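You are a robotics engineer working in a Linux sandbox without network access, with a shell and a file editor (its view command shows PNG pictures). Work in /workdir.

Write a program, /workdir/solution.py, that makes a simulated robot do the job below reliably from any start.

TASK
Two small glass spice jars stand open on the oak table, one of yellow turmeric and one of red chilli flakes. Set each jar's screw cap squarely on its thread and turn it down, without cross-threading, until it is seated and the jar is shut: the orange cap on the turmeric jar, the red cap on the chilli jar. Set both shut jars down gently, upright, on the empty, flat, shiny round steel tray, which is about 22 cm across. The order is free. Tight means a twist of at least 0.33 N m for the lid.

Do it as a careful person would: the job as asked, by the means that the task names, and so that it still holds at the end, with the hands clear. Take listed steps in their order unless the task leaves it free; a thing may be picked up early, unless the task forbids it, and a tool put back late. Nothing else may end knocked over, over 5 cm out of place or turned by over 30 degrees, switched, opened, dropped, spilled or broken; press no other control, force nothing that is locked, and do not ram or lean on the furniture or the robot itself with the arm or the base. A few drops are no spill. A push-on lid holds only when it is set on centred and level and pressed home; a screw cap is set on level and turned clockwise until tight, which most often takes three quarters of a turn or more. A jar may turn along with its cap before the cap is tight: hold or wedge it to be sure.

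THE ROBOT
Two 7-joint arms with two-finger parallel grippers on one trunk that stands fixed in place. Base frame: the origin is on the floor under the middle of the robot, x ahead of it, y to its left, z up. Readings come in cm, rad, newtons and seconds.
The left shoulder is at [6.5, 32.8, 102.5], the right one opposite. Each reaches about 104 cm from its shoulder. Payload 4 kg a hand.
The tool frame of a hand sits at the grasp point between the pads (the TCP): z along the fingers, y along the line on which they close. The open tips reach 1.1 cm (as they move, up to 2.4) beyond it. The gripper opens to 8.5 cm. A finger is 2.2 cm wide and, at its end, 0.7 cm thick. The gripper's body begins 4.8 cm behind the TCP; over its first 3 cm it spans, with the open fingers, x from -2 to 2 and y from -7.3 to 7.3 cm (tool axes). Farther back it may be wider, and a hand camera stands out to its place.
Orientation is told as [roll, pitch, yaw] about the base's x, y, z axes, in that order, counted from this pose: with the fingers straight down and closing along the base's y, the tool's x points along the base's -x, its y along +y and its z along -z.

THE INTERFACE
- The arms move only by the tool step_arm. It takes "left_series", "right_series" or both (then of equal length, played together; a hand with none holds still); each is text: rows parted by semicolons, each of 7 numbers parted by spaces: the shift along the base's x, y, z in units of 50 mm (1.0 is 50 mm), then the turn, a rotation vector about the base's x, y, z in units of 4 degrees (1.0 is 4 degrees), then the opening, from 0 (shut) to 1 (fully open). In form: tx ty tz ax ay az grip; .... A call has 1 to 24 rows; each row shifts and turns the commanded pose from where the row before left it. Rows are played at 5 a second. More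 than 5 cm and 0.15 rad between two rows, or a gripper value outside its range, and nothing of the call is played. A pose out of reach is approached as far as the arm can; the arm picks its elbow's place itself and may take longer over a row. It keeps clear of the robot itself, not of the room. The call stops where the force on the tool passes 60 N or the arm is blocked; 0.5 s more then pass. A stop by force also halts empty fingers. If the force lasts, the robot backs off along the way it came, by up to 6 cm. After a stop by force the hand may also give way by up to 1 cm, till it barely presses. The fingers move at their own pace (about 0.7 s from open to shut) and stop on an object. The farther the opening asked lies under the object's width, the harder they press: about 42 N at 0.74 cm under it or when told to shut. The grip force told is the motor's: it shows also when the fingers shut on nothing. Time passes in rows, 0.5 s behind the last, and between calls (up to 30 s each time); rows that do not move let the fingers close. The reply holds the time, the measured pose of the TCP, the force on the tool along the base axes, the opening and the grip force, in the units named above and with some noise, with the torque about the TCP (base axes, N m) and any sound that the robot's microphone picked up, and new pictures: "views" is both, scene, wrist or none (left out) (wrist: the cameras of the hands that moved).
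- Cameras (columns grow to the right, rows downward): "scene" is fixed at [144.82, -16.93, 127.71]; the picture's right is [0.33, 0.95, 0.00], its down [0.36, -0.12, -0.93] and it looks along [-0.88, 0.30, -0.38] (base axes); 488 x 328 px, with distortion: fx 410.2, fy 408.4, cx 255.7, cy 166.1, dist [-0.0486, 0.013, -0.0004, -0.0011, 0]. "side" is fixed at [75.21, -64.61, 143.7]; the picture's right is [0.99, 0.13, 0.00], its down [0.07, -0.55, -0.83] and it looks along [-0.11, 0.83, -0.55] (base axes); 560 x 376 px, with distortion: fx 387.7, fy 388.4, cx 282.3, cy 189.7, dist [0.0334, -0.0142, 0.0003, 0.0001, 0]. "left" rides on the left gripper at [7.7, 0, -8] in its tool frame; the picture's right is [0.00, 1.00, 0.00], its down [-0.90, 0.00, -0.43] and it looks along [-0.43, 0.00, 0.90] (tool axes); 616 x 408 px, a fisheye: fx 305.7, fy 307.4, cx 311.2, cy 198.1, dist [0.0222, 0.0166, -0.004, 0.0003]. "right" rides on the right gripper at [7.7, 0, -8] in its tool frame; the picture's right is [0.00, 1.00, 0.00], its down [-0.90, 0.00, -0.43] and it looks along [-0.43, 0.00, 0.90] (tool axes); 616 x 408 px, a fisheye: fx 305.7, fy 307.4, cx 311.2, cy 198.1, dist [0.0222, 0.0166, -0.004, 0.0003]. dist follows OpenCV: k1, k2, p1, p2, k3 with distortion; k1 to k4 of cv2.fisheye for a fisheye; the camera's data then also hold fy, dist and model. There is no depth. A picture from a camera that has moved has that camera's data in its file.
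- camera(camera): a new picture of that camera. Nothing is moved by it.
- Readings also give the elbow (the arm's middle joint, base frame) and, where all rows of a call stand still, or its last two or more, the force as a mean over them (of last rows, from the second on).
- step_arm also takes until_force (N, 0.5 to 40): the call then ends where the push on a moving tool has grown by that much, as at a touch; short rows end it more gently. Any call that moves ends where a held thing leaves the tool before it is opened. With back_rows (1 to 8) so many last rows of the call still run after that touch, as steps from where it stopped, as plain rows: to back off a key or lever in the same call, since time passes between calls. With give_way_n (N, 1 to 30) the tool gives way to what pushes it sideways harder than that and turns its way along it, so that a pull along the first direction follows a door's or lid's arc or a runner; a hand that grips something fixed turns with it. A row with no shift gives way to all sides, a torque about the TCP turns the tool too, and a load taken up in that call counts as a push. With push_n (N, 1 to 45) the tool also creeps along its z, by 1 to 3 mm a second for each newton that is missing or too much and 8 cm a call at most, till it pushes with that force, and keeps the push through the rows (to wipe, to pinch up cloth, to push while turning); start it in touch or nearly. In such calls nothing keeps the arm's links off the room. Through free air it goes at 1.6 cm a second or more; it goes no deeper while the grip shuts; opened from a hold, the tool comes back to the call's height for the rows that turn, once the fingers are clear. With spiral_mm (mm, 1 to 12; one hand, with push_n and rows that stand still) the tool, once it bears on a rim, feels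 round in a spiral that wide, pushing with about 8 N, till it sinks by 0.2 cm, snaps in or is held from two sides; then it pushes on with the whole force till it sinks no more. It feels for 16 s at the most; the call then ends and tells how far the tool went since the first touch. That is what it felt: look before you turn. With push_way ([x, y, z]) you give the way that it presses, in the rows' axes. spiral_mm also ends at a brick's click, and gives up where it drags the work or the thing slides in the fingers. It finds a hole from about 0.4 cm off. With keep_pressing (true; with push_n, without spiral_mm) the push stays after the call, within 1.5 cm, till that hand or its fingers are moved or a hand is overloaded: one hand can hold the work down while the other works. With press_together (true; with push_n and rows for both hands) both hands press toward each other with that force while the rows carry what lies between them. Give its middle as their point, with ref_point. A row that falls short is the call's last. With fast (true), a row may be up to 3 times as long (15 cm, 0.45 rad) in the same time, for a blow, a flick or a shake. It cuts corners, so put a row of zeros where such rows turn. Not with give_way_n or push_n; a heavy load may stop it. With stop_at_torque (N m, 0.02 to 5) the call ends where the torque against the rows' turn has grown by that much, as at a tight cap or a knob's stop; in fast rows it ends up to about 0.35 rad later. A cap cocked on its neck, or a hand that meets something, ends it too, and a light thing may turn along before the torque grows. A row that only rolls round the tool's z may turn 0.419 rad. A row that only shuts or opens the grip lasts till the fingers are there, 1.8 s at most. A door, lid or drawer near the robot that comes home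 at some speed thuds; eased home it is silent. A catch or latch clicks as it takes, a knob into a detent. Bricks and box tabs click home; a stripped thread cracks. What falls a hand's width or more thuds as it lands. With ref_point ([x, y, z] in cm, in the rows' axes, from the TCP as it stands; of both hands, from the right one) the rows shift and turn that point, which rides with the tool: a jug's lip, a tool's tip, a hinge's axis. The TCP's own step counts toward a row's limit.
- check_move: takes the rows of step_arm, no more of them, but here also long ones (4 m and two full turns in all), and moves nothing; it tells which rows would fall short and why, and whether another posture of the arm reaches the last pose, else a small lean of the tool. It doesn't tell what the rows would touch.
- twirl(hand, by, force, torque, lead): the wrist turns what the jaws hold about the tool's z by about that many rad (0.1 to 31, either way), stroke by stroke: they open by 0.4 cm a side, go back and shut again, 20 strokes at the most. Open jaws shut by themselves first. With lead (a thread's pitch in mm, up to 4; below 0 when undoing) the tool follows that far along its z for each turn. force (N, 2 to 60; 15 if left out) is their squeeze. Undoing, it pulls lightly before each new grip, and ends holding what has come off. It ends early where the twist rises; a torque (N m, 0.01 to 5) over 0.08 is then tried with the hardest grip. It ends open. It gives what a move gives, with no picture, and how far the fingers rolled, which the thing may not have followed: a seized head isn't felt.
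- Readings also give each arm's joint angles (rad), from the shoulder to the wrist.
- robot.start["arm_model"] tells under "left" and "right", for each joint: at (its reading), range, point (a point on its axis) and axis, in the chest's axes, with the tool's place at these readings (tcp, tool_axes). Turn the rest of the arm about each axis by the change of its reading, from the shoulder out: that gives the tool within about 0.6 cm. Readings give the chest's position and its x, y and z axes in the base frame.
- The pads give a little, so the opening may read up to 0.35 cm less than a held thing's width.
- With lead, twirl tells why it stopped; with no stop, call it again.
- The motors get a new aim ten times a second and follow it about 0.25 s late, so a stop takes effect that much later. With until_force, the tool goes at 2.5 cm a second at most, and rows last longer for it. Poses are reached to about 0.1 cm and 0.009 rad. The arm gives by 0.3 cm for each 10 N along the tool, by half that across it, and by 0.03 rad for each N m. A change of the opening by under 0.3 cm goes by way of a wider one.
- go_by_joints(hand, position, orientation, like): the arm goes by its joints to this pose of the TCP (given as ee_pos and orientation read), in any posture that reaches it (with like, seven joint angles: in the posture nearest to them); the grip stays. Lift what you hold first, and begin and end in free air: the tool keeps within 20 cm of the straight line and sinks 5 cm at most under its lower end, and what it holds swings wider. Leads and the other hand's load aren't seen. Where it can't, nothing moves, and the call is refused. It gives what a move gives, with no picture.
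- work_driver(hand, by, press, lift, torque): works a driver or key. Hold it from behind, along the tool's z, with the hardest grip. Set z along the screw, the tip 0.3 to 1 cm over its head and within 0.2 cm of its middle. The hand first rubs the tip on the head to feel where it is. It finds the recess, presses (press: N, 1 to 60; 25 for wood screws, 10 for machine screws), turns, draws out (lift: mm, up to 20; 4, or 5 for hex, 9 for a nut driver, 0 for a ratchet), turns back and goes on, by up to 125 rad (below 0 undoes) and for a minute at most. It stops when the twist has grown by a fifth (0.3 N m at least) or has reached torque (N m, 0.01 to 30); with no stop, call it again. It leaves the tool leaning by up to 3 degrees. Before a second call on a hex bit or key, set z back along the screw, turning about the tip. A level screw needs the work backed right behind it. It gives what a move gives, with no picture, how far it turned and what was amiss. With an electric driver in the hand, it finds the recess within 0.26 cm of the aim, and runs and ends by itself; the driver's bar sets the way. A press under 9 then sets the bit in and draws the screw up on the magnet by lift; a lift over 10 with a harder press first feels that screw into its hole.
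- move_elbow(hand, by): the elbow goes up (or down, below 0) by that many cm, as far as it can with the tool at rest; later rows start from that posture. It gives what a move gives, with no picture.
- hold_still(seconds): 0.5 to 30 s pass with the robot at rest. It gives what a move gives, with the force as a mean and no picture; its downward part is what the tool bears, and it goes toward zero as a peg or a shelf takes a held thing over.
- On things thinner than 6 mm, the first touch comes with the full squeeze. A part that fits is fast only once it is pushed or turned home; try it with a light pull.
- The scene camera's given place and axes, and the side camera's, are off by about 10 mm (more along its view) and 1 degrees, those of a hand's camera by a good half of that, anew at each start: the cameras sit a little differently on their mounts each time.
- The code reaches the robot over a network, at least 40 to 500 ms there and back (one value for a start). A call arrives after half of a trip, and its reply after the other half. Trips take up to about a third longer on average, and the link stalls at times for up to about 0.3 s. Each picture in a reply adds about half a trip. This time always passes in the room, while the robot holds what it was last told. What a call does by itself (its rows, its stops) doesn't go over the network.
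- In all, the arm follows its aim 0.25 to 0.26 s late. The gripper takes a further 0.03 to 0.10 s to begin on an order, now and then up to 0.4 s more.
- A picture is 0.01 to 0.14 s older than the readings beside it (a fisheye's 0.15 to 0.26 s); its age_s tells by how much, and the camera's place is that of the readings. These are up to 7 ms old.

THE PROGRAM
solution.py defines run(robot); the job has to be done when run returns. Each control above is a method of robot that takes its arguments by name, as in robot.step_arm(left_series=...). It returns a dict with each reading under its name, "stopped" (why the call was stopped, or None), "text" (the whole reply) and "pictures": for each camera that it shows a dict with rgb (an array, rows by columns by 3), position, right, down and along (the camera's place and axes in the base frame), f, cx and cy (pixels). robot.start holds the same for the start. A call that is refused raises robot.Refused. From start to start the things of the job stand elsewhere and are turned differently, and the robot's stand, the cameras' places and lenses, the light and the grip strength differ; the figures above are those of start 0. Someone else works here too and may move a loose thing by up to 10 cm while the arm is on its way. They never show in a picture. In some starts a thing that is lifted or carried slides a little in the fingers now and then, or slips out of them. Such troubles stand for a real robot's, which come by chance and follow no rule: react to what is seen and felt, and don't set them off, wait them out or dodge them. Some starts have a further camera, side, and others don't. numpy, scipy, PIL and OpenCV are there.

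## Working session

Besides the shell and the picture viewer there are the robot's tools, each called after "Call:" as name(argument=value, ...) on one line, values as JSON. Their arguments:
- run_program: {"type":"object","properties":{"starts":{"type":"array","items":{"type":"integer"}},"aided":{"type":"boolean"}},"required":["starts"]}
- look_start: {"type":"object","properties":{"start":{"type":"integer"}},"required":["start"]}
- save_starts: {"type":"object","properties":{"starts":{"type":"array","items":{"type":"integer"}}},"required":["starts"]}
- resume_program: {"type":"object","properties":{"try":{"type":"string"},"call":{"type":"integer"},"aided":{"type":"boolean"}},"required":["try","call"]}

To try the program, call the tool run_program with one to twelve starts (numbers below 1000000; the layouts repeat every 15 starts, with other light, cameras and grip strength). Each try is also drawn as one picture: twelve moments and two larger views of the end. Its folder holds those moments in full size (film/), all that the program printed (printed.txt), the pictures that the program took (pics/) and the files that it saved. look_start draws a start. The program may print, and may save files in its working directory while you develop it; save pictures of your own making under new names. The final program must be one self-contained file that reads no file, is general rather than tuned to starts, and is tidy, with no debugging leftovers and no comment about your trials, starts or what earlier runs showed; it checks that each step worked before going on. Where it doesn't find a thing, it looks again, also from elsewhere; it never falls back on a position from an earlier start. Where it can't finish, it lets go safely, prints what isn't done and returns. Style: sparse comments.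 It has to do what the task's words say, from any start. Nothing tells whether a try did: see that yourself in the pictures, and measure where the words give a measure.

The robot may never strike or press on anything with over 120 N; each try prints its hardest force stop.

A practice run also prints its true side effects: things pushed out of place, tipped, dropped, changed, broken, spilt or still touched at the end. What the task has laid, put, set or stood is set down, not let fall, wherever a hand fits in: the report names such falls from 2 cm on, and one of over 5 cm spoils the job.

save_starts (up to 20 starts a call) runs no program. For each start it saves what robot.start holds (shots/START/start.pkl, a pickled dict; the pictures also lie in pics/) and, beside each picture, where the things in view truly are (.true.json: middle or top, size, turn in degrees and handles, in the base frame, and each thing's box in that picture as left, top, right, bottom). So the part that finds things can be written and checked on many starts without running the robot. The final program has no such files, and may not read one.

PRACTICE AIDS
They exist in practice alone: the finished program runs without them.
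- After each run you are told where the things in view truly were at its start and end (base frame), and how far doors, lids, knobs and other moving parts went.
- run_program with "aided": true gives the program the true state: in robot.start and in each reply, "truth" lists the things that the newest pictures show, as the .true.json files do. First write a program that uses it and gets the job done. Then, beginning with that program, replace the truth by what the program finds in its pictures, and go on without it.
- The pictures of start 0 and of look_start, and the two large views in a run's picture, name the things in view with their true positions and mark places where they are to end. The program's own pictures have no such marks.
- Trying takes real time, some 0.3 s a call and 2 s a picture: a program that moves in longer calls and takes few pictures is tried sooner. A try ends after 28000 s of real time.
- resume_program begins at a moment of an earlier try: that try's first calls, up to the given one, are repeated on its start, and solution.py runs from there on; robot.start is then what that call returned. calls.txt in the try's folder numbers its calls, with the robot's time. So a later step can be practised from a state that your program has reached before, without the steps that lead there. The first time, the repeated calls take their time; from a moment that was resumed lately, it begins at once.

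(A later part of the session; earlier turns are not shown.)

```bash
cd /workdir && ls && wc -l src/*.py solution.py && cat src/00_head.py src/05_dev.py src/10_view.py
```

```text
dev
pics
runs
shots
solution.py
src
start0
    61 src/00_head.py
    19 src/05_dev.py
   205 src/10_view.py
   194 src/20_find.py
   152 src/30_arm.py
   276 src/40_plan.py
   438 src/50_job.py
  1344 solution.py
  2689 total
"""Screw the caps on two spice jars and stand the jars on the steel tray.

One hand holds a jar from the side while the other brings its cap from above.
Lengths are in cm and angles in degrees, unless a name says otherwise.
"""
import contextlib
import functools
import itertools
import operator

import cv2
import numpy as np
from scipy.optimize import least_squares, minimize
from scipy.spatial import cKDTree
from scipy.spatial.transform import Rotation

JAR_R, JAR_H = 2.15, 10.0
CAP_R, CAP_H = 1.95, 1.8
TRAY_R, TRAY_H = 10.9, 1.2
CAP_SET, CAP_SEATED = 8.9, 8.6  # height of a cap's lower edge on the jar, before and after turning

SIDE_TILT, JAR_GRIP, JAR_AHEAD = 70.0, 5.0, 0.5  # a jar's grip: lean, height, and lead of its axis
CAP_GRIP, CAP_OPENING = 2.5, 6.0
JAR_LIFT, CAP_LIFT, CAP_HOVER = 2.8, 1.8, 2.6
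FULL_OPENING = 8.5
BINDING_NM, TIGHT_NM, AIM_NM = 0.2, 0.37, 0.48
LEAST_TURN, MOST_TURN = 150, 620
LOW, OVER, ANY_WAY = range(3)  # kinds of path, from the best to the last resort

UP = np.array([0.0, 0.0, 1.0])
norm = np.linalg.norm
first = operator.itemgetter(0)


class Setback(Exception):
    """Things are not as planned: let go, look again and plan anew."""


class Slip(Setback):
    """What a hand carries has shifted in it; nothing else has changed."""


def turn(rotvec):
    return Rotation.from_rotvec(rotvec).as_matrix()


def ramp(x, low, high):
    return np.clip((x - low) / (high - low), 0, 1)


def toward(heading):
    h = np.radians(heading)
    return np.stack([np.cos(h), np.sin(h), np.zeros_like(h)], -1)


def bearing(vector):
    return np.degrees(np.arctan2(vector[..., 1], vector[..., 0]))


def apart(a, b):
    return norm((a - b)[..., :2], axis=-1)
import pickle, time  # DEV
np.set_printoptions(precision=2, suppress=True, linewidth=250)  # DEV
LOG, SHOTS, TAG, QUIET = [], [], [""], [False]  # DEV
def log(*a): LOG.append(" ".join(str(x) for x in a))  # DEV
def tag(*a): TAG[0] = " ".join(a); log("==", *a, "cpu %.0f" % time.process_time())  # DEV
def keep(arm, reply):  # DEV
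    truth = [(t["name"], t["centre"], t["yaw"], t["tilt"]) for t in reply.get("truth", []) if "jar" in t["name"] or "lid" in t["name"]]  # DEV
    SHOTS.append(dict(tag=TAG[0], hand=arm.hand, pic=reply["pictures"][arm.hand], place=arm.place, axes=arm.axes, width=arm.width, mount=arm.mount, gain=arm.gain, truth=truth))  # DEV
    log("   shot", len(SHOTS) - 1, arm.hand, truth)  # DEV
def dump():  # DEV
    open("log.txt", "w").write("\n".join(LOG) + "\n")  # DEV
    pickle.dump(SHOTS, open("shots.pkl", "wb"))  # DEV
@contextlib.contextmanager  # DEV
def dumping():  # DEV
    try: yield  # DEV
    finally: dump()  # DEV
def snap(job, arm, goal):  # DEV
    state = dict(things={t.name: t.foot for t in job.things()}, capped=[j.capped for j in job.jars], table=job.table.__dict__, arms=[(a.pose, a.width, a.load and a.load.name) for a in job.arms], hand=arm.hand, goal=goal)  # DEV
    pickle.dump(state, open("snap%d.pkl" % len(LOG), "wb"))  # DEV
# ---------------------------------------------------------------- pictures

def fisheye(points, lens):
    """Pixels of points that are given in the camera's own axes."""
    fx, fy, cx, cy, k = lens
    x, y, z = np.moveaxis(points, -1, 0)
    r = np.hypot(x, y)
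    t = np.arctan2(r, z)
    t2 = t * t
    s = t * (1 + t2 * (k[0] + t2 * (k[1] + t2 * (k[2] + t2 * k[3])))) / np.maximum(r, 1e-9)
    s = np.where(t < 1.35, s, 1e3)
    return np.stack([cx + fx * x * s, cy + fy * y * s], -1)


def sample(image, uv):
    flat = uv.reshape(-1, 2).astype(np.float32)
    rows = -(-len(flat) // 1024)
    padded = np.zeros((rows * 1024, 2), np.float32)
    padded[:len(flat)] = flat
    out = cv2.remap(image, padded.reshape(rows, 1024, 2), None, cv2.INTER_LINEAR)
    return out.reshape(rows * 1024, -1)[:len(flat)].reshape(uv.shape[:-1] + image.shape[2:])


def plane(centre, half, step, z):
    xs = centre[0] + np.arange(-half[0], half[0] + step / 2, step)
    ys = centre[1] + np.arange(-half[1], half[1] + step / 2, step)
    x, y = np.meshgrid(xs, ys, indexing="ij")
    return np.stack([x, y, np.full_like(x, z)], -1)


def drum(radius, height):
    ring = radius * toward(np.arange(0.0, 360, 22.5))
    return np.vstack([ring, ring + height * UP])


def tints(rgb, gain):
    """How much each pixel looks like each material; `gain` balances the picture on the table's wood."""
    raw = cv2.GaussianBlur(rgb.astype(np.float32), (0, 0), 0.6)
    r, g, b = np.moveaxis(raw * gain.astype(np.float32), -1, 0)
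    total = r + g + b + 20
    redness = (r - 2 * g + b) / total
    richness = (0.5 * r - b) / (0.5 * total + 190)
    warmth = (r - b) / (r + 8)
    rich = ramp(richness, 0.06, 0.15) * ramp(redness, 0.3, 0.18)

    # Glare makes the caps pale, but leaves their hue.
    hue, chroma = (g - b) / np.maximum(r - b + 10, 10), (r - g) / (0.5 * total + 190)
    vivid = np.maximum(ramp(chroma, 0.145, 0.19), ramp(raw[..., 0], 232, 248) * ramp(chroma, 0.05, 0.1))
    red = np.maximum(ramp(redness, 0.08, 0.24), ramp(chroma, 0.07, 0.13) * ramp(hue, 0.26, 0.18))
    orange = np.maximum(rich * ramp(redness, -0.1, -0.04), vivid * ramp(hue, 0.24, 0.31))
    return {"red": red,
            "orange": orange,
            "yellow": rich * ramp(redness, 0.05, -0.01),
            "steel": ramp(warmth, 0.42, 0.28),
            "paper": ramp(warmth, 0.48, 0.38) * ramp(total, 170, 260),
            "wood": ramp(warmth, 0.33, 0.41) * (1 - red) * (1 - np.maximum(rich, orange))}


class View:
    """A hand camera's picture; `mount` is the shift and turn by which the camera sits askew."""

    def __init__(self, hand, picture, tcp, axes, width, mount, gain):
        self.hand, self.rgb, self.gain = hand, np.ascontiguousarray(picture["rgb"]), gain
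        self.tcp, self.tool = tcp, axes
        self.lens = (picture["f"], picture["fy"], picture["cx"], picture["cy"], picture["dist"])
        self.told_place = np.array(picture["position"], float)
        told = np.column_stack([picture[k] for k in ("right", "down", "along")])
        self.told_axes = Rotation.from_matrix(told).as_matrix()
        self.remount(mount)
        self.clear = self.beside_fingers(width)

    def remount(self, mount):
        self.place = self.told_place + self.told_axes @ mount[:3]
        self.axes = self.told_axes @ turn(mount[3:])

    def tints(self):
        return tints(self.rgb, self.gain)

    def project(self, points):
        return fisheye((points - self.place) @ self.axes, self.lens)

    def rays(self, uv):
        """Directions, in the camera's own axes, in which these pixels look."""
        fx, fy, cx, cy, k = self.lens
        a = (np.asarray(uv, float) - [cx, cy]) / [fx, fy]
        r = np.maximum(norm(a, axis=-1), 1e-9)
        t = r.copy()
        for _ in range(12):
            t2 = t * t
            t = r / (1 + t2 * (k[0] + t2 * (k[1] + t2 * (k[2] + t2 * k[3]))))
        return np.concatenate([a * (np.sin(t) / r)[..., None], np.cos(t)[..., None]], -1)

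    def on_plane(self, rays, z):
        d = rays @ self.axes.T
        return self.place + d * ((z - self.place[2]) / np.minimum(d[..., 2], -1e-3))[..., None]

    def outline(self, points):
        return cv2.convexHull(np.clip(self.project(points), -3000, 3000).astype(np.int32))

    def beside_fingers(self, width):
        mask = np.zeros(self.rgb.shape[:2], np.uint8)
        w, tip = width / 2, tip_reach(width)
        parts = [(1.25, (w - 0.05, w + 1.35), (tip - 4.0, tip + 0.1)),
                 (2.1, (w - 0.3, w + 3.4), (tip - 6.2, tip - 3.7)),
                 (2.1, (0.0, 7.5), (-7.0, -4.6))]
        for (x, ys, zs), side in itertools.product(parts, (-1, 1)):
            corners = np.array(list(itertools.product((-x, 0, x), side * np.array(ys), zs)))
            cv2.fillConvexPoly(mask, self.outline(self.tcp + corners @ self.tool.T), 1)
        clear = 1.0 - mask.astype(np.float32)
        clear[:2] = clear[-2:] = clear[:, :2] = clear[:, -2:] = 0
        return clear

    def past(self, things, taller=5.0):
        """The clear part of the picture, less what those of the things cover that are `taller` than this."""
        clear = self.clear.copy()
        for thing in things:
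            points = thing.foot + drum(thing.radius + 0.4, thing.height)
            if thing.height > taller and np.abs(self.project(points)).max() < 1500:
                cv2.fillConvexPoly(clear, self.outline(points), 0)
        return clear

    def grain(self, points, things=()):
        """The picture laid on a grid of points, with only its fine texture left; and where it is valid."""
        uv = self.project(points)
        grey = np.log(sample(self.rgb.astype(np.float32).mean(2), uv) + 8)
        valid = (sample(self.past(things, 0), uv) > 0.99) & (norm(points - self.place, axis=-1) < 75)
        fine = cv2.GaussianBlur(grey, (0, 0), 1.0) - cv2.GaussianBlur(grey, (0, 0), 5)
        return fine / np.sqrt(cv2.GaussianBlur(fine * fine, (0, 0), 8) + 1e-5), valid


# ---------------------------------------------------------------- camera mounts and table height

def match_grain(views, z, step, patch, search):
    """Pairs of rays, from two views each, that meet the same spot of the table's grain."""
    centre = np.mean([v.place for v in views], 0) + [16, 0, 0]
    grid = plane(centre, (32, 62), step, z)
    flat = [v.grain(grid) for v in views]
    r, s = round(patch / step), round(search / step)
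    inside = [cv2.erode(ok.astype(np.uint8), np.ones((2 * r + 9,) * 2), borderValue=0) for _, ok in flat]
    found = []
    for a, b in itertools.combinations(range(len(views)), 2):
        spots, pitch = [], round(3.0 / step)
        for i, j in np.argwhere((inside[a] & inside[b])[::pitch, ::pitch]) * pitch:
            if min(i, j) < r + s or i + r + s >= grid.shape[0] or j + r + s >= grid.shape[1]:
                continue
            fit = cv2.matchTemplate(flat[b][0][i - r - s:i + r + s + 1, j - r - s:j + r + s + 1],
                                    flat[a][0][i - r:i + r + 1, j - r:j + r + 1], cv2.TM_CCOEFF_NORMED)
            _, best, _, (v, u) = cv2.minMaxLoc(fit)
            if best < 0.6 or not (0 < u < 2 * s and 0 < v < 2 * s):
                continue
            near = fit[u - 1:u + 2, v - 1:v + 2].astype(float)
            slope = np.array([near[2, 1] - near[0, 1], near[1, 2] - near[1, 0]]) / 2
            skew = (near[0, 2] + near[2, 0] - near[0, 0] - near[2, 2]) / 4
            bend = np.array([[2 * best - near[2, 1] - near[0, 1], skew],
                             [skew, 2 * best - near[1, 2] - near[1, 0]]])
            if np.linalg.eigvalsh(bend)[0] < 0.004:
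                continue
            shift = (np.array([u - s, v - s]) + np.linalg.solve(bend, slope)) * step
            weight = np.linalg.cholesky(bend / np.trace(bend))
            spots.append((grid[i, j], grid[i, j] + [*shift, 0], weight))
        if len(spots) > 5:
            pa, pb, weights = map(np.array, zip(*spots))
            va, vb = views[a], views[b]
            found.append((va, (pa - va.place) @ va.axes, vb, (pb - vb.place) @ vb.axes, weights))
    return found


def calibrate(views):
    """Both mounts and the table's height that make all views agree on the grain, or None."""
    def misfit(x, pairs, spread):
        for v in views:
            v.remount(x[:6] if v.hand == "left" else x[6:12])
        gaps = [np.einsum("ni,nij->nj", (va.on_plane(ra, x[12]) - vb.on_plane(rb, x[12]))[:, :2], w).ravel()
                for va, ra, vb, rb, w in pairs]
        return np.concatenate(gaps + [spread * x[:12] / np.tile([1.5] * 3 + [0.03] * 3, 2)])

    def agreement(z):
        grid = plane(np.mean([v.place for v in views], 0) + [16, 0, 0], (25, 50), 0.6, z)
        flat = [v.grain(grid) for v in views]
        return np.mean(np.concatenate([(a * b)[va & vb] for (a, va), (b, vb) in itertools.combinations(flat, 2)]))

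    top = min(v.tcp[2] for v in views)
    x = np.append(np.zeros(12), max(np.arange(top - 42, top - 11, 1.5), key=agreement))
    for step, patch, search, spreads in ((0.2, 3.6, 3.6, (0.5, 0.15)), (0.125, 2.2, 0.8, (0.06,)),
                                         (0.125, 2.2, 0.4, (0.025,))):
        pairs = match_grain(views, x[12], step, patch, search)
        if sum(len(p[1]) for p in pairs) < 150:
            return None
        for spread in spreads:
            x = least_squares(misfit, x, args=(pairs, spread), loss="cauchy", f_scale=spread,
                              x_scale="jac", max_nfev=40).x
        gaps = np.abs(misfit(x, pairs, 0)[:-12])
    if np.median(gaps) > 0.06:
        return None
    return {"left": x[:6], "right": x[6:12]}, x[12]


def balance(views, z):
    """Gains that give the table's wood a set colour in these views of one camera."""
    grid = plane(np.mean([v.place for v in views], 0) + [16, 0, 0], (20, 45), 0.6, z)
    pixels = np.concatenate([sample(v.rgb, v.project(grid))[sample(v.clear, v.project(grid)) > 0.99]
                             for v in views]).astype(float)
    warmth = (pixels[:, 0] - pixels[:, 2]) / (pixels[:, 0] + 8)
    return np.array([160, 120, 80]) / np.median(pixels[warmth > 0.7 * np.percentile(warmth, 75)], 0)
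```

```bash
cd /workdir && cat src/20_find.py src/30_arm.py
```

```text
# ---------------------------------------------------------------- finding things

class Thing:
    """An upright cylinder. Its `mark` is the coloured stretch by which it is seen: tint, radius, low, high."""

    def __init__(self, name, radius, height, mark, least_fit):
        self.name, self.radius, self.height = name, radius, height
        self.mark, self.least_fit = mark, least_fit
        self.foot, self.alarms = None, 0


class Jar(Thing):
    def __init__(self, name, spice, cap_tint):
        super().__init__(name + " jar", JAR_R, JAR_H, None, 0.24)
        self.cap = Thing(cap_tint + " cap", CAP_R, CAP_H, (cap_tint, 1.9, 0.1, 1.7), 0.52)
        self.spice, self.mouth = spice, (spice, 1.25, JAR_H - 0.1, JAR_H)
        self.set_capped(False)

    def set_capped(self, capped):
        self.capped, self.tight, self.turned = capped, False, 0.0
        self.height = CAP_SET + CAP_H if capped else JAR_H
        self.mark = (self.cap.mark[0], 1.95, 5.9, CAP_SEATED + 1.7) if capped else (self.spice, 1.95, 5.9, 7.3)


def ring_mean(image, valid, inner, outer, step):
    """Mean of the valid cells in a ring round each cell, and the share of the ring that is valid."""
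    n = int(outer / step) + 1
    r = step * np.hypot(*np.mgrid[-n:n + 1, -n:n + 1])
    ring = ((r >= inner) & (r <= outer)).astype(np.float32)
    total, share = (cv2.filter2D(a, -1, ring / ring.sum(), borderType=cv2.BORDER_CONSTANT)
                    for a in (image * valid, valid))
    return total / np.maximum(share, 1e-3), share


def likely_feet(views, masks, mark, centre, half):
    """A few feet at which a patch of the mark's tint and size lines up in all views."""
    tint, radius, low, high = mark
    step = 0.35
    grid = plane(centre, half, step, centre[2] + (low + high) / 2)
    total, weight = np.zeros(grid.shape[:2]), np.full(grid.shape[:2], 0.4)
    for view, mask in zip(views, masks):
        uv = view.project(grid)
        image, valid = sample(view.tints[tint], uv), sample(mask, uv)
        core, seen = ring_mean(image, valid, 0, 0.85 * radius, step)
        around, _ = ring_mean(image, valid, radius + 0.7, radius + 2.0, step)
        seen = ramp(seen, 0.2, 0.7) * (norm(grid - view.place, axis=-1) < 85)
        total += seen * (core - around)
        weight += seen
    score, feet = total / weight, []
    least = max(0.12, 0.4 * score.max())
    while len(feet) < 6 and score.max() > least:
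        best = grid[np.unravel_index(score.argmax(), score.shape)]
        feet.append(np.append(best[:2], centre[2]))
        score[apart(grid, best) < 1.5 * radius] = 0
    return feet


def silhouette(eye, radius, low, high, grow):
    """Points on the outline of an upright cylinder as seen from `eye`, moved outward by each of `grow`."""
    graze = np.degrees(np.arccos(min(radius / max(norm(eye[:2]), 1e-6), 1)))
    angles = np.linspace(-180, 180, 48, endpoint=False)
    heights = np.where(np.abs(angles) < graze, low, high)
    along = toward(angles + bearing(eye) + 90)
    if graze > 30 and high - low > 1:
        angles = np.append(angles, np.repeat([-graze, graze], 5))
        heights = np.append(heights, np.tile(np.linspace(low, high, 7)[1:-1], 2))
        along = np.vstack([along, np.tile(UP, (10, 1))])
    points = radius * toward(angles + bearing(eye)) + np.outer(heights, UP)
    outward = np.cross(along, points - eye)
    outward *= np.sign(np.sum(outward * (points - UP * (low + high) / 2), 1))[:, None]
    return points + np.multiply.outer(grow, outward / np.maximum(norm(outward, axis=1), 1e-9)[:, None])


def contrast(views, masks, mark, foot, gap, axes=np.eye(3)):
    """How well the mark's tint ends at its outline, from 0 to 1."""
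    tint, *shape = mark
    total, weight = 0.0, 0.1
    for view, mask in zip(views, masks):
        eye = (view.place - foot) @ axes
        grow = np.array([-1.0, -0.6, -0.25, 0.25, 0.6, 1.0]) * max(gap, norm(eye) / 200)
        uv = view.project(foot + silhouette(eye, *shape, grow) @ axes.T)
        image, valid = sample(view.tints[tint], uv), sample(mask, uv).min(0)
        total += np.mean(valid * (image[:3].mean(0) - image[3:].mean(0)))
        weight += valid.mean()
    return total / weight


def climb(score, count, gaps):
    """The `count` numbers near zero at which score(numbers, gap) is highest, found from coarse to fine."""
    x = np.zeros(count)
    for gap in gaps:
        simplex = x + gap * (np.vstack([np.zeros(count), np.eye(count)]) - 1 / (count + 1))
        x = minimize(lambda y: -score(y, gap), x, method="Nelder-Mead",
                     options={"initial_simplex": simplex, "xatol": 0.005, "fatol": 1e-3}).x
    return x


def share(views, masks, tints, points):
    """How much of these points, which may differ from view to view, shows one of the tints."""
    total, weight = 0.0, 0.05
    for view, mask, spots in zip(views, masks, points):
        uv = view.project(spots)
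        valid = sample(mask, uv)
        total += np.mean(valid * np.max([sample(view.tints[tint], uv) for tint in tints], 0))
        weight += valid.mean()
    return total / weight


def jar_likeness(views, masks, jar, foot, others):
    """A jar shows spice or label below its mark; unlike a cup in a spice box, it has bare table round it."""
    angles, heights = np.meshgrid(np.linspace(-40, 40, 5), np.linspace(1.2, 5.0, 5))
    fronts = [foot + JAR_R * toward(angles + bearing(view.place - foot)) + heights[..., None] * UP for view in views]
    likeness = ramp(share(views, masks, (jar.spice, "paper"), fronts), 0.2, 0.6)
    ground = foot + np.vstack([radius * toward(np.arange(0.0, 360, 15)) for radius in (3.5, 5.0)])
    for other in others:
        ground = ground[apart(ground, other.foot) > other.radius + 1]
    if len(ground) > 10 and not jar.capped:
        likeness *= ramp(share(views, masks, ["wood"], [ground] * len(views)), 0.3, 0.7)
    return likeness


def trace(views, masks, mark, foot, gaps=(1.0, 0.45, 0.2)):
    """The foot near the given one at which the mark's outline fits best, and how well it fits."""
    shift = climb(lambda s, gap: contrast(views, masks, mark, foot + [*s, 0], gap), 2, gaps)
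    foot = foot + [*shift, 0]
    return foot, contrast(views, masks, mark, foot, 0.6)


def search(views, thing, centre, half, others, before=None):
    """The thing's foot within `half` of `centre`, or None; less is asked of it where it stood `before`."""
    masks = [view.past(others) for view in views]
    best, best_fit = None, thing.least_fit
    for guess in likely_feet(views, masks, thing.mark, centre, half) + ([] if before is None else [before]):
        foot, fit = trace(views, masks, thing.mark, guess)
        if isinstance(thing, Jar):
            fit *= jar_likeness(views, masks, thing, foot, others)
        if before is not None and apart(foot, before) < 1:
            fit *= 1.6
        log("   search", thing.name, foot, round(fit, 2))  # DEV
        if fit > best_fit:
            best, best_fit = foot, fit
    return best


def is_gone(view, thing, others):
    """Whether bare wood shows where the thing should stand."""
    _, radius, _, high = thing.mark
    if norm(thing.foot - view.place) > 70:
        return False
    mask = view.past(others)
    uv = view.project(thing.foot + high * UP + max(radius - 1.5, 1.0) * toward(np.arange(0.0, 360, 15)))
    bare = np.mean(sample(mask * view.tints["wood"], uv))
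    return bare > (0.15 if radius > 5 else 0.8) and contrast([view], [mask], thing.mark, thing.foot, 0.6) < 0.15


class Table:
    """The table top: its height, and how far each spot is from its edge and from unknown clutter."""

    STEP = 0.25

    def __init__(self, views, centre, half, things):
        self.z = centre[2]
        grid = plane(centre, half, self.STEP, self.z)
        self.corner = grid[0, 0]
        flat = [view.grain(grid, things) for view in views]
        seen = sum(ok for _, ok in flat)
        wood = sum(ok * sample(view.tints["wood"], view.project(grid)) for view, (_, ok) in zip(views, flat))
        wood = cv2.morphologyEx((wood > 0.5 * seen).astype(np.uint8), cv2.MORPH_OPEN, np.ones((13, 13)))
        _, labels, stats, _ = cv2.connectedComponentsWithStats(wood)
        top = np.zeros_like(wood)
        largest = labels == 1 + stats[1:, cv2.CC_STAT_AREA].argmax()
        cv2.fillConvexPoly(top, cv2.convexHull(cv2.findNonZero(largest.astype(np.uint8))), 1)
        self.edge = self.depth(top)

        # Whatever stands above the top makes the views disagree about its grain.
        agree, pairs = 0.0, 0
        for (a, ok_a), (b, ok_b) in itertools.combinations(flat, 2):
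            both = (ok_a & ok_b).astype(np.float32)
            ab, aa, bb, share = (cv2.GaussianBlur(x * both, (0, 0), 4) for x in (a * b, a * a, b * b, 1))
            agree = agree + (share > 0.95) * ab / np.sqrt(aa * bb + 1e-6)
            pairs = pairs + (share > 0.95)
        clutter = ((agree < 0.35 * pairs) & (self.edge > 6)).astype(np.uint8)
        clutter = cv2.morphologyEx(clutter, cv2.MORPH_OPEN, np.ones((11, 11)))
        self.room = np.minimum(self.depth(1 - clutter), 50) - self.depth(clutter)

    def depth(self, mask):
        return self.STEP * cv2.distanceTransform(mask, cv2.DIST_L2, 5)

    def read(self, chart, points):
        cells = np.rint((points - self.corner)[..., :2] / self.STEP).astype(int)
        cells = np.clip(cells, 0, np.array(chart.shape) - 1)
        return chart[cells[..., 0], cells[..., 1]]


# ---------------------------------------------------------------- the arms
# A pose is (x, y, z, heading, tilt): the fingers lean by `tilt` from straight down toward `heading`.

def pose(place, heading, tilt):
    return np.array([*place, heading, tilt], float)


def frame(poses):
    ahead, tilt = toward(poses[..., 3]), np.radians(poses[..., 4:])
    x = np.cos(tilt) * ahead + np.sin(tilt) * UP
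    z = np.sin(tilt) * ahead - np.cos(tilt) * UP
    return np.stack([x, np.cross(z, x), z], -1)


def moved(poses, shift):
    out = np.array(poses, float)
    out[..., :3] += shift
    return out


def backed(poses, by):
    return moved(poses, -by * frame(poses)[..., 2])


def between(start, goal, step, swing):
    count = max(1, int(np.ceil(max(norm((goal - start)[:3]) / step, norm((goal - start)[3:]) / swing))))
    return np.linspace(start, goal, count + 1)[1:]


def tip_reach(width):
    return float(np.interp(width, [0, 3.9, 6.0, FULL_OPENING], [2.4, 2.25, 1.95, 1.1]))


@functools.lru_cache(None)
def hand_points(width):
    """Points on the outside of the hand, its camera and the wrist, in the tool's axes."""
    w, tip = width / 2, tip_reach(width)
    boxes = [((-1.1, 1.1), (w, w + 1.35), (tip - 3.8, tip)),
             ((-1.9, 1.9), (w, w + 3.2), (tip - 6.2, tip - 3.7)),
             ((-2.0, 2.0), (0, 5.7 + 0.4 * w), (-8.0, -4.8)),
             ((-3.5, 3.5), (0, 3.5), (-14.0, -10.0)),
             ((-5.5, -3.0), (0, 1.7), (-12.0, -8.3)),
             ((6.5, 9.8), (0, 1.6), (-11.3, -8.1)),
             ((3.5, 8.1), (0, 4.6), (-16.5, -13.8)),
             ((-4.3, 4.3), (0, 4.3), (-35.0, -16.5))]
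    points = []
    for box in boxes:
        pitch = 2.4 if box[2][0] < -20 else 1.5
        grid = np.array(list(itertools.product(*(np.linspace(a, b, int(np.ceil((b - a) / pitch)) + 1)
                                                 for a, b in box))))
        low, high = np.array(box).T
        points.append(grid[((grid == high) | ((grid == low) & (low != 0))).any(1)])
    half = np.vstack(points)
    return np.vstack([half, half[half[:, 1] > 0] * [1, -1, 1]])


class Arm:
    LEVEL = np.diag([-1.0, 1.0, -1.0])  # the tool's axes at zero roll, pitch and yaw
    HAND, NEAREST, FARTHEST = 31.0, 26.5, 72.0  # from the TCP to the wrist; from the shoulder to the wrist

    def __init__(self, robot, hand):
        self.robot, self.hand, self.side = robot, hand, 1 if hand == "left" else -1
        start = robot.start
        chest = np.array(start["chest axes"])
        self.shoulder = start["chest position"] + np.array(start["arm_model"][hand]["point"][1]) @ chest
        self.mount, self.gain = np.zeros(6), np.ones(3)
        self.opening, self.posture = FULL_OPENING, None
        self.load = self.lifted_at = None
        self.note(start)

    def note(self, reply):
        self.place, self.force, self.torque, orientation = (
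            np.array(reply[f"{self.hand}_{key}"], float) for key in ("ee_pos", "force", "wrist_torque", "orientation"))
        self.reply, self.width = reply, reply[self.hand + "_width"]
        self.axes = Rotation.from_euler("xyz", orientation).as_matrix() @ self.LEVEL
        self.pose = pose(self.place, bearing(np.cross(UP, self.axes[:, 1])),
                         np.degrees(np.arctan2(self.axes[2, 0], -self.axes[2, 2])))
        log("  ", self.hand, "t", reply["time"], self.pose, "q", reply[self.hand + "_joint angles"], "F", self.force, "T", self.torque, "w", self.width, reply[self.hand + "_finger_force"], reply["stopped"] or "")  # DEV
        return reply["stopped"]

    def stretch(self, poses):
        return norm(poses[..., :3] - self.HAND * frame(poses)[..., 2] - self.shoulder, axis=-1)

    def skew(self, poses):
        """By how much the hand is turned out of the arm's plane."""
        return poses[..., 3] - bearing(poses[..., :3] - self.HAND * frame(poses)[..., 2] - self.shoulder)

    def reaches(self, poses, spare=0.0):
        stretch = self.stretch(poses)
        return ((stretch > self.NEAREST + spare) & (stretch < self.FARTHEST - spare)
                & (np.abs(self.skew(poses)) < np.where(poses[..., 4] > 50, 70, 150) - 5 * spare))

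    def play(self, poses, **options):
        """Go through these poses, one a row; gives the reason why the arm stopped short, or None."""
        places = np.vstack([self.place, poses[:, :3]])
        axes = np.concatenate([[self.axes], frame(poses)])
        turns = Rotation.from_matrix(axes[1:] @ axes[:-1].transpose(0, 2, 1)).as_rotvec(degrees=True)
        return self.send(np.diff(places, axis=0), turns, **options)

    def send(self, shifts, turns, **options):
        rows = [" ".join(f"{v:.5f}" for v in (*shift / 5, *swing / 4, self.opening / FULL_OPENING))
                for shift, swing in zip(shifts, turns)]
        for i in range(0, len(rows), 24):
            series = {self.hand + "_series": ";".join(rows[i:i + 24])}
            stopped = self.note(self.robot.step_arm(**series, **options))
            if stopped:
                return stopped
        return None

    def go(self, *path, speed=16.0):
        poses, last = [], self.pose
        for goal in path:
            poses += [*between(last, goal, speed / 5, min(7.0, speed / 2)), goal]
            last = goal
        stopped = self.play(np.array(poses))
        if not stopped and 0.6 < norm(self.place - last[:3]) < 5:
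            stopped = self.play(np.array([*between(self.pose, last, 1.5, 5), last]))
        if stopped or norm(self.place - last[:3]) > 0.6:
            raise Setback(f"the {self.hand} hand did not get to its place ({stopped})")

    def nudge(self, shift=np.zeros(3), swing=0.0, rows=1, **options):
        """A small move from the pose last asked for; `swing` turns about the vertical."""
        return self.send(np.tile(shift / rows, (rows, 1)), np.tile(swing / rows * UP, (rows, 1)), **options)

    def grip(self, opening):
        self.opening = opening
        self.nudge(rows=3)

    def touch_down(self, depth, force=3.0):
        """Sink by up to `depth`; tells whether the hand met something."""
        return bool(self.nudge(-depth * UP, rows=min(24, int(depth / 0.25) + 1), until_force=force))

    def home(self, posture):
        if posture == "down":
            return pose(self.shoulder + [49, 8 * self.side, 15.5], 0, 42)
        return pose(self.shoulder + [58, 8 * self.side, 9], 0, SIDE_TILT)

    def take_posture(self, posture):
        """Bend the wrist down, to work from above, or up, to work from the side."""
        goal = self.home(posture)
        like = [0, 0.1, 0, 1.6, 0, 0.7, 0] if posture == "down" else [0, 0.1, 0, 2.4, 0, -0.6, 0]
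        orientation = Rotation.from_matrix(frame(goal) @ self.LEVEL).as_euler("xyz")
        self.note(self.robot.go_by_joints(hand=self.hand, position=goal[:3].tolist(),
                                          orientation=orientation.tolist(), like=like))
        self.posture = posture

    def look(self):
        reply = self.robot.camera(camera=self.hand)
        keep(self, reply)  # DEV
        return View(self.hand, reply["pictures"][self.hand], self.place, self.axes, self.width, self.mount, self.gain)
```

```bash
cd /workdir && cat src/40_plan.py
```

```text
# ---------------------------------------------------------------- planning

def jar_grip(foot, heading):
    heading = np.asarray(heading, float)
    place = foot + JAR_GRIP * UP - JAR_AHEAD * toward(heading)
    return np.concatenate([place, np.stack([heading, np.full_like(heading, SIDE_TILT)], -1)], -1)


def cap_grip(foot, heading, tilt):
    lean = np.radians(tilt)
    height = CAP_GRIP - 2.25 * (1 - np.cos(lean)) + 1.1 * np.sin(lean)
    return backed(pose(foot + CAP_H / 2 * UP, heading, tilt), (height - CAP_H / 2) / np.cos(lean))


def gripped_foot(grips, z):
    """Where on the table stands the jar or cap that these grips hold."""
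    tilt = grips[..., 4:]
    ahead = np.where(tilt > 50, JAR_AHEAD, (CAP_GRIP - CAP_H / 2) * np.tan(np.radians(np.minimum(tilt, 50))))
    return (grips[..., :3] + ahead * toward(grips[..., 3])) * [1, 1, 0] + z * UP


def over_jar(grips):
    return moved(grips, 11 * UP - 2 * toward(grips[..., 3]))


def over_cap(grips):
    return moved(grips, 6 * UP)


def cap_on_jar(foot, heading):
    return pose(foot + (CAP_SET + CAP_GRIP) * UP, heading, 0)


def mouth_sight(foot, heading):
    """The pose from which the camera looks straight down into a jar that the other hand holds."""
    return pose(foot + 22.5 * UP - 3.9 * toward(heading), heading, 23)


def placed(poses, points):
    return poses[..., None, :3] + points @ np.swapaxes(frame(poses), -1, -2)


def dense(start, path):
    return np.vstack([between(a, b, 2.0, 5.0) for a, b in zip([start, *path], path)])


def length(start, path):
    steps = np.diff([start, *path], axis=0)
    return np.sum(norm(steps[:, :3], axis=1) + 0.1 * np.abs(steps[:, 3]))


class Scene:
    """What is known of the table, and the ways and grips that it leaves open."""

    def __init__(self, robot):
        self.refused = robot.Refused
        self.arms = [Arm(robot, hand) for hand in ("left", "right")]
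        self.jars = [Jar("turmeric", "yellow", "orange"), Jar("chilli", "red", "red")]
        self.tray = Thing("tray", TRAY_R, TRAY_H, ("steel", TRAY_R, 0.3, 1.1), 0.33)
        self.table = self.capper = self.holder = None
        self.bad_spots = []

    def things(self, but=None):
        return [thing for thing in self.loose() if thing.foot is not None and thing is not but]

    def loose(self):
        return [self.tray] + self.jars + [jar.cap for jar in self.jars if not jar.capped]

    def other(self, arm):
        return self.arms[arm is self.arms[0]]

    def room(self, poses, points, things, hand=None):
        """For each pose, the gap from these points of a hand to the things and to the other hand's points."""
        points = placed(poses, points)
        gap = np.full(points.shape[:-1], 5.0)
        for thing in things:
            above = points[..., 2] - thing.foot[2] - thing.height
            gap = np.minimum(gap, np.maximum(apart(points, thing.foot) - thing.radius, 2.5 * above))
        if hand is not None:
            gap = np.minimum(gap, cKDTree(hand).query(points, distance_upper_bound=5)[0])
        return gap.min(-1)

    def clutter_room(self, poses, points):
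        points = placed(poses, points)
        return np.where(points[..., 2] < self.table.z + 11, self.table.read(self.table.room, points), 5).min(-1)

    def free_spots(self, thing, gap):
        """Spots on the bare table at which the thing would stand with this gap all round."""
        cells = np.argwhere(((self.table.edge > 4.5) & (self.table.room > 5))[::8, ::8])
        spots = self.table.corner + np.column_stack([8 * Table.STEP * cells, np.zeros(len(cells))])
        for other in self.things(but=thing):
            spots = spots[apart(spots, other.foot) > other.radius + thing.radius + gap]
        return spots

    def can_stand(self, thing, feet):
        """Which of these feet are on flat ground: the bare table or the floor of the tray."""
        table = self.table
        flat = (table.read(table.edge, feet) > thing.radius + 1) & (table.read(table.room, feet) > thing.radius)
        for other in self.things(but=thing):
            distance = apart(feet, other.foot)
            flat &= (distance > other.radius + thing.radius + 0.6) | (distance < other.radius - thing.radius - 1.5)
        return flat

    def jar_grips(self, arm, jar, feet):
        """The side grips that the arm can take and leave on the jar at these feet, and their costs."""
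        offsets = np.arange(-60, 61, 10)
        grips = jar_grip(feet[:, None], bearing(feet - arm.shoulder)[:, None] + offsets).reshape(-1, 5)
        grips = grips[arm.reaches(grips, 1) & arm.reaches(over_jar(grips), 1)]
        sweep = np.stack([grips, (grips + over_jar(grips)) / 2])
        points = hand_points(FULL_OPENING)
        points = points[placed(jar_grip(np.zeros(3), 0), points)[:, 2] < 13]
        room = self.room(sweep, points, self.things(but=jar)).min(0, initial=5)
        cost = (0.12 * np.abs(arm.skew(grips)) + 5 * np.maximum(3 - room, 0) ** 2
                + 4 * np.maximum(2 - self.clutter_room(grips, points), 0) + 3 * np.maximum(arm.stretch(grips) - 66, 0))
        return grips[room > 0.7], cost[room > 0.7]

    def best_cap_grip(self, cap, tilts):
        """The roomiest grip on the cap, and its cost; or None."""
        arm, foot = self.capper, cap.foot
        radial = bearing(foot - arm.shoulder)
        grips = np.array([cap_grip(foot, radial + offset, tilt) for tilt in tilts for offset in range(-120, 121, 15)])
        grips = grips[arm.reaches(grips, 0.3) & arm.reaches(over_cap(grips), 0.3)]
        if not len(grips):
            return None
        sweep = np.stack([moved(grips, rise * UP) for rise in (0, 3, 6, 9, 12)])
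        room = self.room(sweep, hand_points(CAP_OPENING), self.things(but=cap), self.hand_of(self.holder)).min(0)
        cost = (0.03 * np.abs(arm.skew(grips)) + 0.1 * grips[:, 4] + 2 * np.maximum(4 - room, 0) ** 2
                + 2 * np.maximum(2 - self.clutter_room(grips, hand_points(CAP_OPENING)), 0))
        best = np.where(room > 0.6, cost, np.inf).argmin()
        return (grips[best], cost[best]) if room[best] > 0.6 else None

    def hand_of(self, arm):
        return placed(arm.pose, hand_points(round(arm.width)))

    def route(self, arm, start, goal, load=None, worst=ANY_WAY):
        """A clear path of poses, or None. A load is kept low if it can be; an empty hand goes over the jars."""
        points, things, hand = hand_points(round(arm.width)), self.things(but=load), self.hand_of(self.other(arm))
        if isinstance(load, Jar):
            held = drum(JAR_R, load.height) + [JAR_AHEAD, 0, -JAR_GRIP]
            points = np.vstack([hand_points(4), held @ frame(pose(np.zeros(3), 0, SIDE_TILT))])
        elif load:
            points = np.vstack([hand_points(4), drum(CAP_R, CAP_H) + (CAP_GRIP - CAP_H) * UP])
        heights = (14, 15.3, 16.6, 18, 21, 24, 28)[0 if load else 2:]

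        def margins(poses):
            edge = self.table.read(self.table.edge, poses[:, :3]).min() if load else np.inf
            return np.array([self.room(poses, points, things, hand).min(), self.clutter_room(poses, points).min(), edge])

        def clear(origin, path, wanted=(1.7, 0.7, 3.2)):
            poses = dense(origin, path)
            return arm.reaches(poses, -0.5).all() and (margins(poses) >= np.minimum(at_ends, wanted)).all()

        def raised(at, height):
            at = moved(at, max(self.table.z + height - at[2], 0) * UP)
            while arm.stretch(at) > arm.FARTHEST - 0.5:
                at = moved(at, 0.5 * toward(bearing(arm.shoulder - at[:3])))
            return at

        def risk(path):
            return length(start, path) + 6 * np.sum(~self.can_stand(load, dense(start, path)[:, :3]))

        def clear_paths():
            if load and abs(start[2] - goal[2]) < 3:
                vias = [(start + goal) / 2 + [x, y, 0, swing, 0] for x, y, swing in
                        itertools.product(range(-18, 19, 6), range(-18, 19, 6), (-20, 0, 20))]
                paths = sorted([[goal]] + [[via, goal] for via in vias], key=risk)[:90]
                yield from (path for path in paths if clear(start, path))
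            if worst >= OVER:
                paths = ([raised(start, height), raised(goal, height), goal] for height in heights)
                yield from (path for path in paths if clear(start, path))
            for wanted in [(1.7, 0.7, 3.2), (0.9, 0, 0)] if worst >= ANY_WAY else []:
                steps = list(itertools.product((-5, 0, 5), (-5, 0, 5), [0], (-35, 0, 35), [0]))
                fans = [[via for via in (raised(at + step, height) for step in steps for height in heights[::2])
                         if clear(at, [via], wanted)] for at in (start, goal)]
                paths = sorted(([*vias, goal] for vias in itertools.product(*fans)), key=lambda p: length(start, p))
                yield from (path for path in paths[::len(paths) // 300 + 1] if clear(start, path, wanted))

        at_ends = margins(np.array([start, goal])) - 0.3
        return next(clear_paths(), None)

    def plan_carry(self, arm, jar, end):
        """The cheapest way for this arm to take the jar to a grip: its cost and the grip to begin with; or None."""
        grips, costs = self.jar_grips(arm, jar, jar.foot[None])
        costs = costs + 0.05 * np.abs(grips[:, 3] - end[3])
        for worst, extra in ((LOW, 0), (OVER, 80)):
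            for i in costs.argsort()[:3]:
                start, goal = moved(grips[i], JAR_LIFT * UP), moved(end, JAR_LIFT * UP)
                path = self.route(arm, start, goal, jar, worst)
                if path:
                    return costs[i] + 0.3 * length(start, path) + extra, grips[i]
        return None

    @contextlib.contextmanager
    def supposing(self, jar, hold):
        """Plan for a while as if the holder had the jar in this grip."""
        kept = jar.foot, self.holder.pose, self.holder.width
        jar.foot, self.holder.pose, self.holder.width = gripped_foot(hold, self.table.z), hold, 2 * JAR_R
        yield
        jar.foot, self.holder.pose, self.holder.width = kept

    def fetching_cost(self, jar):
        """The cost of bringing the held jar its cap, or None."""
        pick = apart(jar.foot, jar.cap.foot) > 9 and self.best_cap_grip(jar.cap, [0])
        if not pick:
            return None
        goal = moved(cap_on_jar(jar.foot, self.holder.pose[3]), CAP_HOVER * UP)
        path = self.route(self.capper, moved(pick[0], CAP_LIFT * UP), goal, jar.cap, OVER)
        return pick[1] + (path[1][2] - goal[2] if path else 40)

    def work_grips(self, jar):
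        """A few grips of the holder at which the other hand could cap the jar, with their costs."""
        spots = np.vstack([jar.foot, self.free_spots(jar, 3.0)])
        spots = spots[self.capper.stretch(np.array([cap_on_jar(s + 3 * UP, 0) for s in spots])) < Arm.FARTHEST - 1]
        spots = spots[self.holder.stretch(jar_grip(spots, bearing(spots - self.holder.shoulder))) < 66]
        grips, costs = self.jar_grips(self.holder, jar, spots)
        feet = gripped_foot(grips, self.table.z)
        costs = costs + 0.2 * apart(feet, jar.foot) + 2 * np.maximum(7 - self.table.read(self.table.edge, feet), 0)
        costs += 0.2 * apart(feet, self.tray.foot) + (0 if jar.capped else 0.2 * apart(feet, jar.cap.foot))
        costs += sum(15 * (apart(feet, spot) < 5) for spot in self.bad_spots)
        found = []
        for i in costs.argsort():
            if len(found) == 8 or (len(found) > 1 and costs[i] > min(found, key=first)[0] + 10):
                break
            if (any(apart(feet[i], foot) + 0.3 * abs(grips[i, 3] - grip[3]) < 4 for _, grip, foot in found)
                    or not self.capper.reaches(mouth_sight(feet[i], grips[i, 3]), 0.5)):
                continue
            with self.supposing(jar, grips[i]):
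                extra = 0.0 if jar.capped else self.fetching_cost(jar)
            if extra is not None:
                found.append((costs[i] + extra, grips[i], feet[i]))
        return sorted(found, key=first)[:4]

    def plan_work(self, jar):
        """Where to cap the jar and which arm brings it there: cost, arm, its first and last grip, holder's grip."""
        plans = []
        for cost, hold, foot in self.work_grips(jar):
            carry = self.plan_carry(self.holder, jar, hold)
            if carry:
                plans.append((cost + carry[0], self.holder, carry[1], hold, hold))
            ends, costs = self.jar_grips(self.capper, jar, foot[None])
            if len(ends) and not (carry and carry[0] < 35):
                end = ends[costs.argmin()]
                carry = self.plan_carry(self.capper, jar, end)
                if carry:
                    plans.append((cost + costs.min() + carry[0] + 20, self.capper, carry[1], end, hold))
        return min(plans, key=first, default=None)

    def tray_grips(self, arm, jar):
        """Grips that stand the jar on the tray, best first; the first jar leaves the near side to the second."""
        feet = self.tray.foot + np.vstack([radius * toward(np.arange(0.0, 360, 30)) for radius in (3.0, 5.4)])
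        served = [other for other in self.jars if other is not jar and self.is_served(other)]
        for other in served:
            feet = feet[apart(feet, other.foot) > 7.5]
        grips, costs = self.jar_grips(arm, jar, feet)
        offsets = gripped_foot(grips, self.table.z) - self.tray.foot
        if served:
            costs = costs + 0.5 * norm(offsets, axis=1)
        else:
            costs = costs - 2 * offsets @ toward(bearing(self.tray.foot - arm.shoulder) + 70 * arm.side)
        return grips[costs.argsort()], np.sort(costs)

    def plan_serving(self, jar):
        """Like plan_work, for a shut jar that can go straight to the tray."""
        plans = []
        for arm in self.arms:
            for end, cost in itertools.islice(zip(*self.tray_grips(arm, jar)), 3):
                carry = self.plan_carry(arm, jar, end)
                if carry:
                    plans.append((cost + carry[0] + 10 * (arm is self.capper), arm, carry[1], None, None))
        return min(plans, key=first, default=None)

    def is_served(self, jar):
        return bool(jar.tight and jar.foot is not None and self.tray.foot is not None
                    and apart(jar.foot, self.tray.foot) < TRAY_R - JAR_R - 1.5)
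```

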